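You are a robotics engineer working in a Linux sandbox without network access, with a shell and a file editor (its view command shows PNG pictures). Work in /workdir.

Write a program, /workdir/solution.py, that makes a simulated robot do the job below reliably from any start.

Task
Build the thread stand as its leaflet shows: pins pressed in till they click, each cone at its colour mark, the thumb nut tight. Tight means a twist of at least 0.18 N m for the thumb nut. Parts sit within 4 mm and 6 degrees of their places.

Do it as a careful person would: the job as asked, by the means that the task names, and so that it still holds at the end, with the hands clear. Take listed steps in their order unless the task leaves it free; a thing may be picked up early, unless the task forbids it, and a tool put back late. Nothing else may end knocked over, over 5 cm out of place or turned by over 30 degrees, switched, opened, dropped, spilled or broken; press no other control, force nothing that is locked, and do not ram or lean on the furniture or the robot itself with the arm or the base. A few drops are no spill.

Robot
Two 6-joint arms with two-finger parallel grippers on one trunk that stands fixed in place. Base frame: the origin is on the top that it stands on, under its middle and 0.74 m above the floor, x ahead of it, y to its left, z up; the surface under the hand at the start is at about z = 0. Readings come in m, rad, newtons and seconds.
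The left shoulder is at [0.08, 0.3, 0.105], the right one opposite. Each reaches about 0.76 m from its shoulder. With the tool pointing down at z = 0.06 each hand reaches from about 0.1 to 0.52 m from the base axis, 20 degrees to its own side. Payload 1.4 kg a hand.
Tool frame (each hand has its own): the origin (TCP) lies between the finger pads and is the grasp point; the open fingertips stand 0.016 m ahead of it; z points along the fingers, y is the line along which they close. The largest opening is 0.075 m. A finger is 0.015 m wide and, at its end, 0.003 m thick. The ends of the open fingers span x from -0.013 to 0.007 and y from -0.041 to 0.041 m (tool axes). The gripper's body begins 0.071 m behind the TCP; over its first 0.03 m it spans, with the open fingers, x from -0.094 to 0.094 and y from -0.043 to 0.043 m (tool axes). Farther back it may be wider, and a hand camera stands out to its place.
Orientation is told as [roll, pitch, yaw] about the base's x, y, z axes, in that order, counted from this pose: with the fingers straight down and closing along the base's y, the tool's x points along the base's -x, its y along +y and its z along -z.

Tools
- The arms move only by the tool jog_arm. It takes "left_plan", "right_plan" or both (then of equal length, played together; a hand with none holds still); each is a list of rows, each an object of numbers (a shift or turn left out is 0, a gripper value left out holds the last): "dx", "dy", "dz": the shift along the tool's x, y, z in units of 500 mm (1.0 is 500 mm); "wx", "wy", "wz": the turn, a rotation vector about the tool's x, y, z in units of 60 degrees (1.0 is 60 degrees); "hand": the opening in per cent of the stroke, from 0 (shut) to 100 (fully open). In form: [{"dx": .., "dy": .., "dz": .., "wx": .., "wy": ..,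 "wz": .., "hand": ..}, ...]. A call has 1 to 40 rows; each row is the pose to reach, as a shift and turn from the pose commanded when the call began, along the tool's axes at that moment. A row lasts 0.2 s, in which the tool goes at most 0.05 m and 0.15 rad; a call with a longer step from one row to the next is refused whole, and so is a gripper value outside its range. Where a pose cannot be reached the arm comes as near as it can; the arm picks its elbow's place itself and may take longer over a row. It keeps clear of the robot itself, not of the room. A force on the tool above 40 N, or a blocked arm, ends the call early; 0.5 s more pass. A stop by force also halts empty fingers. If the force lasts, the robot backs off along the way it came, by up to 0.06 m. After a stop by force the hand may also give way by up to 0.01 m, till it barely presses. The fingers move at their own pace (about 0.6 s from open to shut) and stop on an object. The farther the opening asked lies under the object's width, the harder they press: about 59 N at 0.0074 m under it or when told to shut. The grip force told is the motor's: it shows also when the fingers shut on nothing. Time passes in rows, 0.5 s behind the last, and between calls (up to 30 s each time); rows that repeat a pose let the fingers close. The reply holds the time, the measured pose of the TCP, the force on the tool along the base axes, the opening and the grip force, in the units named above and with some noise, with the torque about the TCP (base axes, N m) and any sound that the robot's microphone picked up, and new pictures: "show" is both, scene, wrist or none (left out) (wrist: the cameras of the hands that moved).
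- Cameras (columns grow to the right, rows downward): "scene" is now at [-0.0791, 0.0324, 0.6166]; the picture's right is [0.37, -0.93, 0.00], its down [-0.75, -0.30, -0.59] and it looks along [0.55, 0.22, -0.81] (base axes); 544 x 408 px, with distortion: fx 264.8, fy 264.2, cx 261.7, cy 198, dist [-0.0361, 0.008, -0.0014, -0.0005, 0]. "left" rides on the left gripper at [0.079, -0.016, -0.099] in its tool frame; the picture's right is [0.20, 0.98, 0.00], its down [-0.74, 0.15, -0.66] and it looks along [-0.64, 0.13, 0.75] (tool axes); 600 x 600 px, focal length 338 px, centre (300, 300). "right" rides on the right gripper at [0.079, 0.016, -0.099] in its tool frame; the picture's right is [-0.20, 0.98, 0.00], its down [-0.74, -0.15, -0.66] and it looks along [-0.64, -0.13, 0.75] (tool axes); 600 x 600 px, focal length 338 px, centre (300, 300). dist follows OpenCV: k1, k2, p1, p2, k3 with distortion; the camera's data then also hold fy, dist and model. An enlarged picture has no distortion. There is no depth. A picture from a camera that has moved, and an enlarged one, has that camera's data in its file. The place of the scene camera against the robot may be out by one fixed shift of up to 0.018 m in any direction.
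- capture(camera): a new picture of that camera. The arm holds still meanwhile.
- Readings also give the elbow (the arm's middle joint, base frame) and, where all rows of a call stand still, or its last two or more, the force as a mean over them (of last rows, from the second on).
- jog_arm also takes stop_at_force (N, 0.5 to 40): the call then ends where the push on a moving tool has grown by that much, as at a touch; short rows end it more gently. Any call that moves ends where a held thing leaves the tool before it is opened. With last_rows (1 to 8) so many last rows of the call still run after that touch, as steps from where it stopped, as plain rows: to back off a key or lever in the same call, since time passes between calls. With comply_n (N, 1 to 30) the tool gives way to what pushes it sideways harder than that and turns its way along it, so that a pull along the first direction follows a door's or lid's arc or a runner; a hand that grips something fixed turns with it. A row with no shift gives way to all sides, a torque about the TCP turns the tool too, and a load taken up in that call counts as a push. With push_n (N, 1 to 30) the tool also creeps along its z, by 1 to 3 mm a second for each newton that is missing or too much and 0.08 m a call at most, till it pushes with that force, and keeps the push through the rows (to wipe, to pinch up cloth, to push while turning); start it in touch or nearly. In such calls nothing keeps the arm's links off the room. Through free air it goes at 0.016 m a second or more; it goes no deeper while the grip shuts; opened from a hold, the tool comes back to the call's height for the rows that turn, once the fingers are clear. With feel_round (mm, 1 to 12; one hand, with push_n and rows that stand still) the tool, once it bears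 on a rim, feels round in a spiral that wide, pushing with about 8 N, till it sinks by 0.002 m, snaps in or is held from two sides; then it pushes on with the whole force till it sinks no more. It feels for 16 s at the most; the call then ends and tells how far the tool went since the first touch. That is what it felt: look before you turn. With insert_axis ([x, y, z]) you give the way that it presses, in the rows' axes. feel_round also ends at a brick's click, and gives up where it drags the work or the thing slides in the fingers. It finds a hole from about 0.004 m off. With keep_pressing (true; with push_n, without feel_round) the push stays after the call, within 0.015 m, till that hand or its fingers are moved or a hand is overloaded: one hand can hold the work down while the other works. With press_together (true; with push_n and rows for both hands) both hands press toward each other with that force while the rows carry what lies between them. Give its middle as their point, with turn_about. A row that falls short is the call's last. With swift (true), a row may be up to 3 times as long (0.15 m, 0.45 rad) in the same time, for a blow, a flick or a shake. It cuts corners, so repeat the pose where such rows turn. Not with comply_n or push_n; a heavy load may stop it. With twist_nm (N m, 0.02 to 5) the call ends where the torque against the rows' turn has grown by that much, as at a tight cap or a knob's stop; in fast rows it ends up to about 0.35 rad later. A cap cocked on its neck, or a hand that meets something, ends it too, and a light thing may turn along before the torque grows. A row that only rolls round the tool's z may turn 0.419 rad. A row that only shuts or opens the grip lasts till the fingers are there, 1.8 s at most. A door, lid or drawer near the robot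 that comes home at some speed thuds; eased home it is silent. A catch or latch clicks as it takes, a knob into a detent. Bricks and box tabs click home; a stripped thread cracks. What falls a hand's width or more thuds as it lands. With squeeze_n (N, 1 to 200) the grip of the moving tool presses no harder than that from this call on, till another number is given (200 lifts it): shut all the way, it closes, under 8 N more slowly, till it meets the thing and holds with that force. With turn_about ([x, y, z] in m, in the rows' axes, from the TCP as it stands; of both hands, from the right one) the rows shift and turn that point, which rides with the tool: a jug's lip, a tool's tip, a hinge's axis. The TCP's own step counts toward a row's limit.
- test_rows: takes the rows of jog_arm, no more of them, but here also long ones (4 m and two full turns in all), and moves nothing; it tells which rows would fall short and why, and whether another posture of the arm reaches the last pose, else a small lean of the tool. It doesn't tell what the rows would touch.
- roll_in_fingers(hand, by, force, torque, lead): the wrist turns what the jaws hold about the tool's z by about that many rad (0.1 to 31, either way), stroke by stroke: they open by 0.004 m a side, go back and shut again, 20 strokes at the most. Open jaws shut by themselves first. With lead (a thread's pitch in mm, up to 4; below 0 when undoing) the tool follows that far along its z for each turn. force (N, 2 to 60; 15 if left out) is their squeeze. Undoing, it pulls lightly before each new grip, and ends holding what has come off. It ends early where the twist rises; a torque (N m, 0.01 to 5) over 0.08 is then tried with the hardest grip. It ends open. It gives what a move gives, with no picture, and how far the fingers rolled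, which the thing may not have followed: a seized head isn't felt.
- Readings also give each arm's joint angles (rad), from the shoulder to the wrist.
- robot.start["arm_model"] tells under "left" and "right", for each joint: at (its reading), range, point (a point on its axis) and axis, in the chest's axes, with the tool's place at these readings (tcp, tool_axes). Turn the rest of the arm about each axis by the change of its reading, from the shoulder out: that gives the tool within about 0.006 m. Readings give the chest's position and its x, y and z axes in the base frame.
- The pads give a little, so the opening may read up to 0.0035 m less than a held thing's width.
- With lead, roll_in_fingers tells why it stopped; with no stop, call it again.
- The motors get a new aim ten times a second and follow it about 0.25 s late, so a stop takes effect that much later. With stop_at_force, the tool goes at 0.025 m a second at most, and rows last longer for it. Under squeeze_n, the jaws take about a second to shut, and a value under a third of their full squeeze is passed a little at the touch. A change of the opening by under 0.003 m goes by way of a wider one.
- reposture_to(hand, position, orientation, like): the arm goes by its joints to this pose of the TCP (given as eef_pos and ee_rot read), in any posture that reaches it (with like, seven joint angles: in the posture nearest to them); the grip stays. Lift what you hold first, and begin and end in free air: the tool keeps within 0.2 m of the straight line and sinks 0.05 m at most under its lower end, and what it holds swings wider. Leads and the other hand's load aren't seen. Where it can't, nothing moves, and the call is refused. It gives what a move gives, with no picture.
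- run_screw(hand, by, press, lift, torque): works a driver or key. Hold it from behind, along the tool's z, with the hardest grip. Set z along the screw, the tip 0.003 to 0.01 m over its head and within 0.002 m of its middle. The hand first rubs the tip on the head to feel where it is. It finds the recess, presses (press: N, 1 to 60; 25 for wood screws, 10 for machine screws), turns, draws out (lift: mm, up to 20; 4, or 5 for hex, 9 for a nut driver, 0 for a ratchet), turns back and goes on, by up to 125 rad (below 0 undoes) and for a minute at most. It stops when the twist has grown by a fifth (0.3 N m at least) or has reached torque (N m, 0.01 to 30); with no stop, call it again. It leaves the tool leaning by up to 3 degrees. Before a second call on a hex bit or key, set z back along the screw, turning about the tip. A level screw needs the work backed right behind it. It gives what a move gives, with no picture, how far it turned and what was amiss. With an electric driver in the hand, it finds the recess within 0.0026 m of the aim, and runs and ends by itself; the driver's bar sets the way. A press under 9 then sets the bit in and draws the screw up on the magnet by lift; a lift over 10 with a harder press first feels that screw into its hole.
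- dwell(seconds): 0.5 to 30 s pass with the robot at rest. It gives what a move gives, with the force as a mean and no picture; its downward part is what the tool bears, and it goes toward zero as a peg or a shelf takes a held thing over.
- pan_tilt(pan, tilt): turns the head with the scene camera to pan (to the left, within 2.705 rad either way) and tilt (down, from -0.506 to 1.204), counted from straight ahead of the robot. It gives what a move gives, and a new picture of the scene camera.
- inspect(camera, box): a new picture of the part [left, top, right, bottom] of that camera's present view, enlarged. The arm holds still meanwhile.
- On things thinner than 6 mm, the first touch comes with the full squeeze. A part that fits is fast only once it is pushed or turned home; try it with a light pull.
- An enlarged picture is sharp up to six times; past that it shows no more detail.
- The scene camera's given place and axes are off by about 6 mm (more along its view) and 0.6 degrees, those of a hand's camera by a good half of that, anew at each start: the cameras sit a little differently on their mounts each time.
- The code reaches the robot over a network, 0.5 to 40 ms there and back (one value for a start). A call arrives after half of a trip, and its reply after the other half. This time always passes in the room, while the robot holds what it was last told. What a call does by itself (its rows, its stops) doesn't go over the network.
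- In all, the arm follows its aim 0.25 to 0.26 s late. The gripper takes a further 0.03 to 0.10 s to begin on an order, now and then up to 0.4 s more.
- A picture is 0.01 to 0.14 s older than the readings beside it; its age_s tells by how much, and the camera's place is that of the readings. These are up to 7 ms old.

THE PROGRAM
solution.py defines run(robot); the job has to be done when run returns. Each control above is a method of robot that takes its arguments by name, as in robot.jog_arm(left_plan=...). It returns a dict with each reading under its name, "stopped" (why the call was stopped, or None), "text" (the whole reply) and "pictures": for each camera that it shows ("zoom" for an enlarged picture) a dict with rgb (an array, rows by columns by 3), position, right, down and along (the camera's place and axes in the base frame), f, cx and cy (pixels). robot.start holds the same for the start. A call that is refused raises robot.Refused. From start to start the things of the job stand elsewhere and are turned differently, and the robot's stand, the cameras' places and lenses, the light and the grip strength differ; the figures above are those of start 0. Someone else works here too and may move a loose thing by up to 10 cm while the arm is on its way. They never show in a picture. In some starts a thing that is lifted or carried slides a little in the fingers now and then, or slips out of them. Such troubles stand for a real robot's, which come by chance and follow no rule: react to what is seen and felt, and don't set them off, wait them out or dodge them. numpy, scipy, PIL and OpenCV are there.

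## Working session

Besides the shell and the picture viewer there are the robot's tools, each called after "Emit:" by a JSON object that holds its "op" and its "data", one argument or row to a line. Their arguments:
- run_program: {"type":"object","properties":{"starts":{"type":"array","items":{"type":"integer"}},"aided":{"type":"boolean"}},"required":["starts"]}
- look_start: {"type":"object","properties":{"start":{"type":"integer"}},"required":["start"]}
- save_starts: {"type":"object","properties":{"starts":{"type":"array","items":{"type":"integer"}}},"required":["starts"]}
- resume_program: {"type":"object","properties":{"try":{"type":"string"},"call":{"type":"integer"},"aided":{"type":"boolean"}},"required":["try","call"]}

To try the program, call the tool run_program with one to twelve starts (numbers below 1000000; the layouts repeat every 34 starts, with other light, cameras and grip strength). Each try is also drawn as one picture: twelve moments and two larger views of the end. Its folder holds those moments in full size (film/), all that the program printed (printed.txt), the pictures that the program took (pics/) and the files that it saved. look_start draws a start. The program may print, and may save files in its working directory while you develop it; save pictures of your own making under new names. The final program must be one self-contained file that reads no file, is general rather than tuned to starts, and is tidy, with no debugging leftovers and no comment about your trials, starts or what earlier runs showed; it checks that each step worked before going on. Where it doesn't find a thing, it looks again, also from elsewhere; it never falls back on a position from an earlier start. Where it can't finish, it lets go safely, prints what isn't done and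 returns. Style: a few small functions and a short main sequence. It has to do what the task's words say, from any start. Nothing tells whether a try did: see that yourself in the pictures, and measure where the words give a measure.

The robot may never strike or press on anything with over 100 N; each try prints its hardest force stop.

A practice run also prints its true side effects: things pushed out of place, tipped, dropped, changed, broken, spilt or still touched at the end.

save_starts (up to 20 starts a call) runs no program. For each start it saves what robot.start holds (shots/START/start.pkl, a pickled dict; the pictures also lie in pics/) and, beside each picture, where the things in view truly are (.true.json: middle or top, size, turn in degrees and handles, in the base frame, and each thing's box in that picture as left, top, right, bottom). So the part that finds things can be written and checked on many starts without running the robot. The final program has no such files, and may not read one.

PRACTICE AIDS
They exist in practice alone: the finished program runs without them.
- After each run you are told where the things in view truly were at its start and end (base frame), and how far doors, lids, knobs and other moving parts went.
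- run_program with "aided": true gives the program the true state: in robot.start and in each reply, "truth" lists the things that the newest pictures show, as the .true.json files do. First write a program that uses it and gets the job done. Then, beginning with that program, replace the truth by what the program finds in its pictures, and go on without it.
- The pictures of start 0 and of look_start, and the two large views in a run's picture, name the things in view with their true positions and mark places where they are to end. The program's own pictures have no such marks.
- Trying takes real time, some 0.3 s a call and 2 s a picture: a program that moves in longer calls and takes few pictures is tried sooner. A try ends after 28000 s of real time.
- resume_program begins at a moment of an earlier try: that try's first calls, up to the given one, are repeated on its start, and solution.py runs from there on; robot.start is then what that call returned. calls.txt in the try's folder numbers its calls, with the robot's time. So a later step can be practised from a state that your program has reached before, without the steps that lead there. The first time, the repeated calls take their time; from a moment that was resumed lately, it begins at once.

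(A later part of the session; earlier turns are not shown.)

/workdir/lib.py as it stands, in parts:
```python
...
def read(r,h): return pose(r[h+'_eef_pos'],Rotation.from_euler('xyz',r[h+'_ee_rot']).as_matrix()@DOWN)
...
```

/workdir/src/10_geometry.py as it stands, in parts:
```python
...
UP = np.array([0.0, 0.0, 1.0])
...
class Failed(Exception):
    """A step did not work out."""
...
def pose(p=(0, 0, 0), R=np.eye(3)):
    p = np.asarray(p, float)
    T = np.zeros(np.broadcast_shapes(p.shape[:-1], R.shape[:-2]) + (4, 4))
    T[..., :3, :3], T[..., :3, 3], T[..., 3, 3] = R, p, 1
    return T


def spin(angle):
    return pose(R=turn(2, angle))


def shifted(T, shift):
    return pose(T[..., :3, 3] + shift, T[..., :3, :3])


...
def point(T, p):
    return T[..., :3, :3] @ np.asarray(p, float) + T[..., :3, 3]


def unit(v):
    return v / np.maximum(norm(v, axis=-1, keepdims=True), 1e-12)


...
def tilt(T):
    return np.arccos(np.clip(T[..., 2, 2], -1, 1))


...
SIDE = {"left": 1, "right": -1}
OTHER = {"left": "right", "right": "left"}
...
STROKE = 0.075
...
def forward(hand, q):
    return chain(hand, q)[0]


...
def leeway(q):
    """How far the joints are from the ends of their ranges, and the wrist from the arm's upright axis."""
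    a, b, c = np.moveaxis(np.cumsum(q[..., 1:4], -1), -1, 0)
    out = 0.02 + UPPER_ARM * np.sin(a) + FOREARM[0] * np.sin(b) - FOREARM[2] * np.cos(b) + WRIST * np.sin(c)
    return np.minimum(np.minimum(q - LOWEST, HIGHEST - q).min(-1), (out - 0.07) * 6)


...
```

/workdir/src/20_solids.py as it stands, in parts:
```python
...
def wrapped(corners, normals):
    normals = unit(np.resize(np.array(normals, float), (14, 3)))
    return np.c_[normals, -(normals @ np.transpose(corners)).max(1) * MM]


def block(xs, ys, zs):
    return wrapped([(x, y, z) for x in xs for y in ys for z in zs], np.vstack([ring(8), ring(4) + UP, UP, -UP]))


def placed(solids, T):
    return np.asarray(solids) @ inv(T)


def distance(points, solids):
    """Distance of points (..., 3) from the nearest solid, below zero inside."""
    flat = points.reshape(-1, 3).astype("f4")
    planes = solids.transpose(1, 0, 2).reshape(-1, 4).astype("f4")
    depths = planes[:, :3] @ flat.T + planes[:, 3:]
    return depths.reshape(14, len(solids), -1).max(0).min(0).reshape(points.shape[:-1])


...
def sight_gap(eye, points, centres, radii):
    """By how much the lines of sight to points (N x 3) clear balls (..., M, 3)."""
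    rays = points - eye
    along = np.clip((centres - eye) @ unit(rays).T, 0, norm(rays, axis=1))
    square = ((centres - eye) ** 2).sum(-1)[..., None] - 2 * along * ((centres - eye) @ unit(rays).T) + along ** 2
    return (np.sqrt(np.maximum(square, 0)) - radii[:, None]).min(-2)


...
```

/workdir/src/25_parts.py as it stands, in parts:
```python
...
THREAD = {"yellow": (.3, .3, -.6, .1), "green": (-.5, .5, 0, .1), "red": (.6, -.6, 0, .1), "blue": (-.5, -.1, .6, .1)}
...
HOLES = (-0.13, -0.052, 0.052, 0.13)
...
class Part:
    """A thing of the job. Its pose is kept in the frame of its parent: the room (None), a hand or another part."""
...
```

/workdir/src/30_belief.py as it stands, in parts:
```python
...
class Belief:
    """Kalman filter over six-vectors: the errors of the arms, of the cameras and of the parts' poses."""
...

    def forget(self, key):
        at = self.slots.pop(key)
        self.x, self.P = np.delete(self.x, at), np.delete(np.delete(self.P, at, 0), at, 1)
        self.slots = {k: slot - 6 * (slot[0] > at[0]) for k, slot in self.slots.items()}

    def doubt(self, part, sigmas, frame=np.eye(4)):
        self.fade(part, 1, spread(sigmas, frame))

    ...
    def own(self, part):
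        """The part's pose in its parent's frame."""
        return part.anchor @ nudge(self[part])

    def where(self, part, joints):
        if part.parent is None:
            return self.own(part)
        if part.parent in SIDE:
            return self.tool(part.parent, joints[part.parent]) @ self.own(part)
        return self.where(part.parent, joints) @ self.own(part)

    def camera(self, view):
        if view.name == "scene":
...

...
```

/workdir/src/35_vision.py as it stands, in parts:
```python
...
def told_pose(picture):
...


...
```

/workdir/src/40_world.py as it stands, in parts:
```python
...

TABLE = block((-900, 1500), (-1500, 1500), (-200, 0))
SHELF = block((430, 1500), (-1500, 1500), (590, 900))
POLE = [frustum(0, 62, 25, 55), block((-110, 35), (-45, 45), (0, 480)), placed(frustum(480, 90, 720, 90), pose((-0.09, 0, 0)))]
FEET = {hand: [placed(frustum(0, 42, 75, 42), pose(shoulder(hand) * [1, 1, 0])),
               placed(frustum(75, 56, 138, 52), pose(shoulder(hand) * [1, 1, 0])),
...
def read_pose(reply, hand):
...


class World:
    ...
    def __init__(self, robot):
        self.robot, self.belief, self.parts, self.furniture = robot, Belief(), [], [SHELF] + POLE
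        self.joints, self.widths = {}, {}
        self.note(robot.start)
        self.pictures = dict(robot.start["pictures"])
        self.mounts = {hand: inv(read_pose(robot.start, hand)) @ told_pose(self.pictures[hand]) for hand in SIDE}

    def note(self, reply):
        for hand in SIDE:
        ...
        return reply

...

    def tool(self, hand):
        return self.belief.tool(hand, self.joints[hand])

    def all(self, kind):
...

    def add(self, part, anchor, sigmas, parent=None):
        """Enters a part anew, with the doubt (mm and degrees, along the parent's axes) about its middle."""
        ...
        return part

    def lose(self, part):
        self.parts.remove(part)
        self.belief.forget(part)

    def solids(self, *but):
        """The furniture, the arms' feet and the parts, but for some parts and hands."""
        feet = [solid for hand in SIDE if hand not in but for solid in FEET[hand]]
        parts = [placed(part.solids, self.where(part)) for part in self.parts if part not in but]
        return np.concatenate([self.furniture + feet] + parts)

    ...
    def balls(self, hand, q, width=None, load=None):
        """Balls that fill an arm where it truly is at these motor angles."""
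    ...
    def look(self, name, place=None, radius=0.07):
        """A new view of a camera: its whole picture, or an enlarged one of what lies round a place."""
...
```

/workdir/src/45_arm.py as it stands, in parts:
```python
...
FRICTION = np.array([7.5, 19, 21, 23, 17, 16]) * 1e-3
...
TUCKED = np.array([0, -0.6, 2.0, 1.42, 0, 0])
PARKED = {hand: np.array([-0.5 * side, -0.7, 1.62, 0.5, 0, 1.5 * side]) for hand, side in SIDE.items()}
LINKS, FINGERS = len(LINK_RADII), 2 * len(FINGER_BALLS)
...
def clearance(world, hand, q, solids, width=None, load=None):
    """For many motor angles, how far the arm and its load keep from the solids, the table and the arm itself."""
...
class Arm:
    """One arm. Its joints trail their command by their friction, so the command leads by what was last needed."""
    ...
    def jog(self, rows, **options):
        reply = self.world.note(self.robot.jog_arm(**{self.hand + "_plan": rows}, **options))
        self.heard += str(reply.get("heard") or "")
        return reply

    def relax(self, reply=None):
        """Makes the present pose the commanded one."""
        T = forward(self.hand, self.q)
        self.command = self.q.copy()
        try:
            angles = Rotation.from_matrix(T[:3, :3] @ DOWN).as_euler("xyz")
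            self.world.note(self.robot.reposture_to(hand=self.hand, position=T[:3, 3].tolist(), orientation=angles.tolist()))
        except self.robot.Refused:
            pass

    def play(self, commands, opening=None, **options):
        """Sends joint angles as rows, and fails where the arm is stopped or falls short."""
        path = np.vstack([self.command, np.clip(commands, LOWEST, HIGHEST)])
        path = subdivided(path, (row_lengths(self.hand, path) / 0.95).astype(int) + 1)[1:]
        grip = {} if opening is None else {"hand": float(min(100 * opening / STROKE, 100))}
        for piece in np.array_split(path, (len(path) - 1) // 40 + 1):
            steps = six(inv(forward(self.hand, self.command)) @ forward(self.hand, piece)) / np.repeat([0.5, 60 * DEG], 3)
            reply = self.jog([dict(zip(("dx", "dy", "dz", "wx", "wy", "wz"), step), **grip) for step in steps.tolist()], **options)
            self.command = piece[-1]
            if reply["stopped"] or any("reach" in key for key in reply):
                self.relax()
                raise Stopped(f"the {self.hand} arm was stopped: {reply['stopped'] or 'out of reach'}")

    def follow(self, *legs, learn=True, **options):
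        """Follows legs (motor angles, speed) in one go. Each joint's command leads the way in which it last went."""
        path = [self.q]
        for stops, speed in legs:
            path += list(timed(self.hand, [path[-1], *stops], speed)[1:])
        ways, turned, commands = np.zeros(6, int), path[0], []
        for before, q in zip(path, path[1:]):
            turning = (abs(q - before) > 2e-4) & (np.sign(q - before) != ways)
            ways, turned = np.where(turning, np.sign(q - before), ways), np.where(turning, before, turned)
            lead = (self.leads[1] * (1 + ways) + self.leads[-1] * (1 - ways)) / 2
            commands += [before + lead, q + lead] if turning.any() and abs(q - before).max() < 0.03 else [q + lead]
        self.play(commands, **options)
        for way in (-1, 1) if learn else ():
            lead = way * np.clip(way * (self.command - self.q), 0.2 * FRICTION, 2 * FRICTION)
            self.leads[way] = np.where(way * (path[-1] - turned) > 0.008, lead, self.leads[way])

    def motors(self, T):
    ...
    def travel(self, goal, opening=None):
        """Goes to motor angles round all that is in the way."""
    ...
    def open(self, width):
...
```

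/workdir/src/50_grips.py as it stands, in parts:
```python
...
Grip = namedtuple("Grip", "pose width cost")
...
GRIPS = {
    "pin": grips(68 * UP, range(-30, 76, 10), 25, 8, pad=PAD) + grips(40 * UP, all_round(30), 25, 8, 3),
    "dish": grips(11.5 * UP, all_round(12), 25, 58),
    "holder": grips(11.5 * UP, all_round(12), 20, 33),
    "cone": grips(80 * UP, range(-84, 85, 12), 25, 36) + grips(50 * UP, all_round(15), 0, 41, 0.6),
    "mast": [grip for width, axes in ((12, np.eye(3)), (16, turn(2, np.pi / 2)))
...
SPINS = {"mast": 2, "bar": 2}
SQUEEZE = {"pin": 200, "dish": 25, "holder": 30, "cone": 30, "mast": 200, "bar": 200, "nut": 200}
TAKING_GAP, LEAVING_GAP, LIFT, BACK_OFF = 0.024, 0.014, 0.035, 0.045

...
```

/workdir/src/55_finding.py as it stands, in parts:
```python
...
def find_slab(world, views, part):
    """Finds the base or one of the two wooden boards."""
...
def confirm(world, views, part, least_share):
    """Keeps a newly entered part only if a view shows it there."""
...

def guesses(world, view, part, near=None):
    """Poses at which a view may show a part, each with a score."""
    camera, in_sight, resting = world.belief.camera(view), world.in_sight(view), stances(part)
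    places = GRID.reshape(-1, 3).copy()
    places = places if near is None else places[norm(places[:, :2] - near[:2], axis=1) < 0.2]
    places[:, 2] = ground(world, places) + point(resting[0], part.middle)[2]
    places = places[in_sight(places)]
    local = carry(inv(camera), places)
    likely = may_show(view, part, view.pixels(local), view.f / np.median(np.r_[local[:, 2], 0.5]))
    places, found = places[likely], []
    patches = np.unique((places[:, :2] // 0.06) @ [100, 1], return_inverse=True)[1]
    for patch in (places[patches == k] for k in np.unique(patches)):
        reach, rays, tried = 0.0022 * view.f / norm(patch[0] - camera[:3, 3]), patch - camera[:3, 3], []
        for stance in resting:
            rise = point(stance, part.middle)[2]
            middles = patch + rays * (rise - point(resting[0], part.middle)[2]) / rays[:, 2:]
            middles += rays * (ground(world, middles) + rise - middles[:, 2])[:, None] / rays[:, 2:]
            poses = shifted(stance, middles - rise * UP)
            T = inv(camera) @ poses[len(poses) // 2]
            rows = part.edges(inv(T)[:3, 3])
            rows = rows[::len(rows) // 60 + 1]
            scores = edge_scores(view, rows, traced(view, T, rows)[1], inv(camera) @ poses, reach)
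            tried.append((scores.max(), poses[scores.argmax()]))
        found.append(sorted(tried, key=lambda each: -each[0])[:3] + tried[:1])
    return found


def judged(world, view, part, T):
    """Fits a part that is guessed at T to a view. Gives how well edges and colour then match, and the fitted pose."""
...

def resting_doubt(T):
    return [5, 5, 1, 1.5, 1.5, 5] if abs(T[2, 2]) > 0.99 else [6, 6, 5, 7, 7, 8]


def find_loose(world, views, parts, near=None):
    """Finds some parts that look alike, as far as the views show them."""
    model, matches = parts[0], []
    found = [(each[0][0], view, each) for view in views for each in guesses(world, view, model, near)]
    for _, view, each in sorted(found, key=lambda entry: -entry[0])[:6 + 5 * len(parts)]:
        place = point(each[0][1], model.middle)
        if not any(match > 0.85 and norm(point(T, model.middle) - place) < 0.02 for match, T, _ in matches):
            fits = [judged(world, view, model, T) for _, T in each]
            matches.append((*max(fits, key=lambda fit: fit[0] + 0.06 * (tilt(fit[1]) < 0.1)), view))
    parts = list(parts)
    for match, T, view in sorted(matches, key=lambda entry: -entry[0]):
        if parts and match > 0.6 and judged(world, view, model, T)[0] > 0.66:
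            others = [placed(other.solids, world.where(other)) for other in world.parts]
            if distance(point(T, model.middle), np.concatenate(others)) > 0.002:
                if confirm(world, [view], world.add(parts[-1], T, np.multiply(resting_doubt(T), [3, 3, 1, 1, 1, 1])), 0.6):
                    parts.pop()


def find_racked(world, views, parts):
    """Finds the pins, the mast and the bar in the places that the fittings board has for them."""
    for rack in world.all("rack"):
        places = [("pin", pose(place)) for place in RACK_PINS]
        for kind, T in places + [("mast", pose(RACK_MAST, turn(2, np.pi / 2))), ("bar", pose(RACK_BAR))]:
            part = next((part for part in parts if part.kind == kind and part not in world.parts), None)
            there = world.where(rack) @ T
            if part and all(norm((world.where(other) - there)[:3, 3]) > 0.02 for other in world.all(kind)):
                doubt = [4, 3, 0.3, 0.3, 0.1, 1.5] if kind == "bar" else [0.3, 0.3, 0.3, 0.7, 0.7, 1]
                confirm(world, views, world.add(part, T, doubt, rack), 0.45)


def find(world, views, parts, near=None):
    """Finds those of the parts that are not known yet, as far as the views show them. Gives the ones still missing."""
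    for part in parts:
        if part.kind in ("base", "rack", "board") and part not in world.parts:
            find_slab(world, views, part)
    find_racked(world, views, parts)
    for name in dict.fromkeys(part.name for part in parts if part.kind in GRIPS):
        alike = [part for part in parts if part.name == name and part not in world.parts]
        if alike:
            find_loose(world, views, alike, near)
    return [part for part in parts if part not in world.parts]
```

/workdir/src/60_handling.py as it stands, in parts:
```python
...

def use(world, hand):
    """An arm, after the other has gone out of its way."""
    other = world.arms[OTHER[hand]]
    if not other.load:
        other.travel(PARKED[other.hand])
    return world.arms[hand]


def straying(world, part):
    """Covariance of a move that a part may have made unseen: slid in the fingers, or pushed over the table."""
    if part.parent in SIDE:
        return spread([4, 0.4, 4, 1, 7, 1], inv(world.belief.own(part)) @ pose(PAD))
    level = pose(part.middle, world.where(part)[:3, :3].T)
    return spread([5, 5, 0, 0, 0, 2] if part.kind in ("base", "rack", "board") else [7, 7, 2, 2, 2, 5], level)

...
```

```bash
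cd /workdir && python3 - <<'E'
import re
s=open('src/30_belief.py').read()
a=s.index('    def forget');b=s.index('    def doubt')
s=s[:a]+s[b:]
open('src/30_belief.py','w').write(s)

s=open('src/40_world.py').read()
s=s.replace('''        self.parts.remove(part)
        self.belief.forget(part)
''','''        if part in self.parts:
            self.parts.remove(part)
''')
s=s.replace('''FEET = {''','''LEAFLET = wrapped([(160, 80, 0), (160, 600, 0), (355, 80, 270), (355, 600, 270), (400, 80, 0)],
                  [(-1, 0, 0.72), (0, 1, 0), (0, -1, 0), UP, -UP, (1, 0, 0)])
FEET = {''').replace('TABLE = block((-900, 1500), (-1500, 1500), (-200, 0))\n','')
s=s.replace('''        self.mounts = {hand: inv(read_pose(robot.start, hand)) @ told_pose(self.pictures[hand]) for hand in SIDE}
''','''        self.mounts = {hand: inv(read_pose(robot.start, hand)) @ told_pose(self.pictures[hand]) for hand in SIDE}
        self.arms = {hand: Arm(self, hand) for hand in SIDE}
''')
s=s.replace('''        self.robot, self.belief, self.parts, self.furniture = robot, Belief(), [], [SHELF] + POLE
        self.joints, self.widths = {}, {}
''','''        self.robot, self.belief = robot, Belief()
        self.kit = [Part(kind) for kind in ("base", "rack", "board", "mast", "bar")] + [Part("cone", colour) for colour in THREAD]
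        self.kit += [Part(kind) for kind in ("holder", "dish", "pin") for _ in HOLES] + [Part("nut")]
        self.base, self.parts, self.joints, self.widths = self.kit[0], [], {}, {}
''')
s=s.replace('''        """The furniture, the arms' feet and the parts, but for some parts and hands."""
        feet = [solid for hand in SIDE if hand not in but for solid in FEET[hand]]
''','''        """The furniture, the arms' feet, the leaflet and the parts, but for some parts and hands."""
        feet = [solid for hand in SIDE if hand not in but for solid in FEET[hand]]
        leaflet = [placed(LEAFLET, self.where(rack)) for rack in self.all("rack")]
''').replace("[self.furniture + feet] + parts","[[SHELF] + POLE + feet + leaflet] + parts")
s=s.replace('''    def tool(self, hand):
        return self.belief.tool''','''    def middle(self, part):
        return point(self.where(part), part.middle)

    def tool(self, hand):
        return self.belief.tool''')
open('src/40_world.py','w').write(s)

s=open('src/45_arm.py').read()
s=s.replace('''        reply = self.world.note(self.robot.jog_arm(**{self.hand + "_plan": rows}, **options))
''','''        try:
            reply = self.world.note(self.robot.jog_arm(**{self.hand + "_plan": rows}, **options))
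        except self.robot.Refused as refusal:
            self.relax()
            raise Failed(f"a move of the {self.hand} arm was refused: {refusal}") from refusal
''').replace("def relax(self, reply=None)","def relax(self)")
s=s.replace('''            lead = way * np.clip(way * (self.command - self.q), 0.2 * FRICTION, 2 * FRICTION)
            self.leads[way] = np.where(way * (path[-1] - turned) > 0.008, lead, self.leads[way])
''','''            lead = way * np.clip(way * (self.command - self.q), 0.2 * FRICTION, 2.3 * FRICTION)
            trust = np.clip(norm((forward(self.hand, path[-1]) - forward(self.hand, self.q))[:3, 3]) / 0.003, 0.5, 1)
            self.leads[way] = self.leads[way] + trust * (way * (path[-1] - turned) > 0.008) * (lead - self.leads[way])
''')
s=s.replace('''    def play(self, commands, opening=None, **options):''','''    def play(self, commands, **options):''').replace('''        grip = {} if opening is None else {"hand": float(min(100 * opening / STROKE, 100))}
''','').replace("step), **grip) for","step)) for")
open('src/45_arm.py','w').write(s)

s=open('src/55_finding.py').read()
s=s.replace('''def guesses(world, view, part, near=None):''','''def guesses(world, view, part, near):''').replace("axis=1) < 0.2]","axis=1) < 0.8 * part.size]")
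a=s.index('def resting_doubt');b=s.index('def find_racked')
s=s[:a]+'''def resting_doubt(T):
    return [5, 5, 1, 1.5, 1.5, 5] if abs(T[2, 2]) > 0.99 else [6, 6, 6, 7, 7, 8]


def matches(world, views, part, count, near=None):
    """The best places of a part in some views: how well each matches, the pose there, and the view."""
    found, fitted = [(each[0][0], view, each) for view in views for each in guesses(world, view, part, near)], []
    for _, view, each in sorted(found, key=lambda entry: -entry[0])[:count]:
        place = point(each[0][1], part.middle)
        if near is not None or not any(match > 0.85 and norm(point(T, part.middle) - place) < 0.02 for match, T, _ in fitted):
            fits = [judged(world, view, part, T) for _, T in each]
            fitted.append(max(((match + 0.12 * (tilt(T) < 0.1), T, view) for match, T in fits), key=lambda fit: fit[0]))
    return sorted(fitted, key=lambda entry: -entry[0])


def find_loose(world, views, parts):
    """Finds some parts that look alike, as far as the views show them, and takes a close look at each."""
    model, parts, checked = parts[0], list(parts), []
    for match, T, view in matches(world, views, model, 6 + 5 * len(parts)):
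        place = point(T, model.middle)
        if parts and match > 0.5 and distance(place, world.solids()) > 0.002 and all(norm(place - at) > 0.015 for at in checked):
            checked.append(place)
            close = world.look(view.name, place, model.size + 0.05)
            for match, T, _ in matches(world, [close], model, 3, place)[:1]:
                doubt = np.multiply(resting_doubt(T), [3, 3, 1, 1, 1, 1])
                if match > 0.66 and confirm(world, [close], world.add(parts[-1], T, doubt), 0.6):
                    parts.pop()


'''+s[b:]
a=s.index('def find(')
s=s[:a]+'''def missing(world):
    return [part for part in world.kit if part not in world.parts]


def find(world, views):
    """Finds the parts that are not known, as far as the views show them."""
    for part in missing(world):
        if part.kind not in GRIPS:
            find_slab(world, views, part)
    find_racked(world, views, missing(world))
    for name in dict.fromkeys(part.name for part in missing(world) if part.kind in GRIPS):
        find_loose(world, views, [part for part in missing(world) if part.name == name])


def overview(world, sideways=(0.66, 0.33, 0, -0.33, -0.66)):
    return [world.look("scene", np.array([x, y, 0.03]), 0.2) for y in sideways for x in (0.18, 0.45)]


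def search(world):
    """Looks for the missing parts with the arms parked, then with each arm and its camera in other places."""
    if missing(world):
        park(world)
        find(world, overview(world))
    for swing, posture in ((-1, RAISED), (0.3, TUCKED), (1.2, TUCKED), (-0.8, TUCKED), (0.1, RAISED), (0.8, RAISED)):
        for hand, side in SIDE.items():
            if missing(world):
                use(world, hand).travel(posture + [swing * side, 0, 0, 0, 0, 0])
                find(world, overview(world, (0.33 * side, 0.66 * side) if swing == -1 else ()) + [world.look(hand)])


'''
open('src/55_finding.py','w').write(s)
s=open('src/45_arm.py').read()
s=s.replace("PARKED = {","RAISED = np.array([0, 0.3, 0.85, 1.3, 0, 0])\nPARKED = {")
s+='''def use(world, hand):
    """An arm, after the other has gone out of its way."""
    other = world.arms[OTHER[hand]]
    if not other.load:
        other.travel(PARKED[other.hand])
    return world.arms[hand]


def park(world):
    for hand in sorted(SIDE, key=lambda hand: -world.tool(hand)[2, 3]):
        world.arms[hand].travel(PARKED[hand])


'''
open('src/45_arm.py','w').write(s)

s=open('src/50_grips.py').read()
a=s.index('TAKING_GAP, LEAVING')
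s=s[:a]+'''TAKING_GAP, NARROW_GAP, LEAVING_GAP, LIFT, BACK_OFF = 0.024, 0.009, 0.014, 0.035, 0.045


def backed(T, length=BACK_OFF):
    """The tool drawn back from a grip."""
    return shifted(T, length * unit(0.35 * (UP - T[..., 2:3, 1] * T[..., :3, 1]) - T[..., :3, 2]))


def spins(part, count=24):
    """The turns about its axis that leave a part looking the same."""
    count = SPINS.get(part.kind, count)
    return spin(np.arange(count) * 2 * np.pi / count)


def posture_costs(q, least_room=0.045):
    """What it costs to go through a few postures (first axis), for many such runs."""
    room = leeway(q).min(0)
    return np.where(room > least_room, 0.04 / np.maximum(room - 0.02, 0.01) + (q[0, ..., 4:] ** 2) @ [0.4, 0.12], np.inf)


def hold_costs(world, part, hand, tools, grip, gap, rise, solids, watched=None):
    """What each of these tool poses costs: the fingers, opened by a gap, must get in or out, and the part must rise."""
    q = world.belief.motors(hand, np.array([tools, backed(tools, BACK_OFF / 2), backed(tools),
                                            shifted(tools, UP * rise / 2), shifted(tools, UP * rise)]))
    least_room, least_gap = (0.015, -0.003) if part.parent == hand else (0.06, 0.0005)
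    costs = posture_costs(q, least_room)
    at = np.flatnonzero(np.isfinite(costs))
    if len(at):
        with_part = np.concatenate([solids, placed(part.solids, tools[0] @ inv(grip.pose))])
        opened = clearance(world, hand, q[:3, at].reshape(-1, 6), with_part, min(grip.width + gap, STROKE))
        risen = clearance(world, hand, q[3:, at].reshape(-1, 6), solids, grip.width)
        gaps = np.r_[opened, risen].reshape(5, -1)
        costs[at] += np.where(gaps.min(0) > least_gap, grip.cost + (0.002 / np.maximum(gaps, 0.001)).sum(0), np.inf)
        if watched is not None:
            centres, radii = world.balls(hand, q[4, at], grip.width)
            costs[at] += 0.8 * (sight_gap(world.camera("scene")[:3, 3], watched[None], centres, radii)[:, 0] < 0.006)
    return costs


def choices(world, part, hand):
    """The grips that a hand may take on a part, or the one that it has."""
    return [Grip(inv(world.belief.own(part)), part.held_width + 0.002, 0)] if part.parent == hand else GRIPS[part.kind]


def ways_to_hold(world, part, hand, T, gap, rise, watched=None):
    """For each grip of a part that is at T, or turned in a way that looks the same: the least cost and its tool pose."""
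    turned, solids, ways = T @ spins(part), world.solids(hand, part), []
    for grip in choices(world, part, hand):
        costs = hold_costs(world, part, hand, turned @ grip.pose, grip, gap, rise, solids, watched)
        ways.append((costs.min(), turned[costs.argmin()] @ grip.pose))
    return [np.array(column) for column in zip(*ways)]


'''
open('src/50_grips.py','w').write(s)
E
grep -n "def camera" -A4 src/40_world.py
```

```text
129:    def camera(self, name):
130-        if name in SIDE:
131-            return self.tool(name) @ self.mounts[name] @ nudge(self.belief[name, "mount"])
132-        return self.belief.camera(self.view(name, self.pictures[name]))
133-
```

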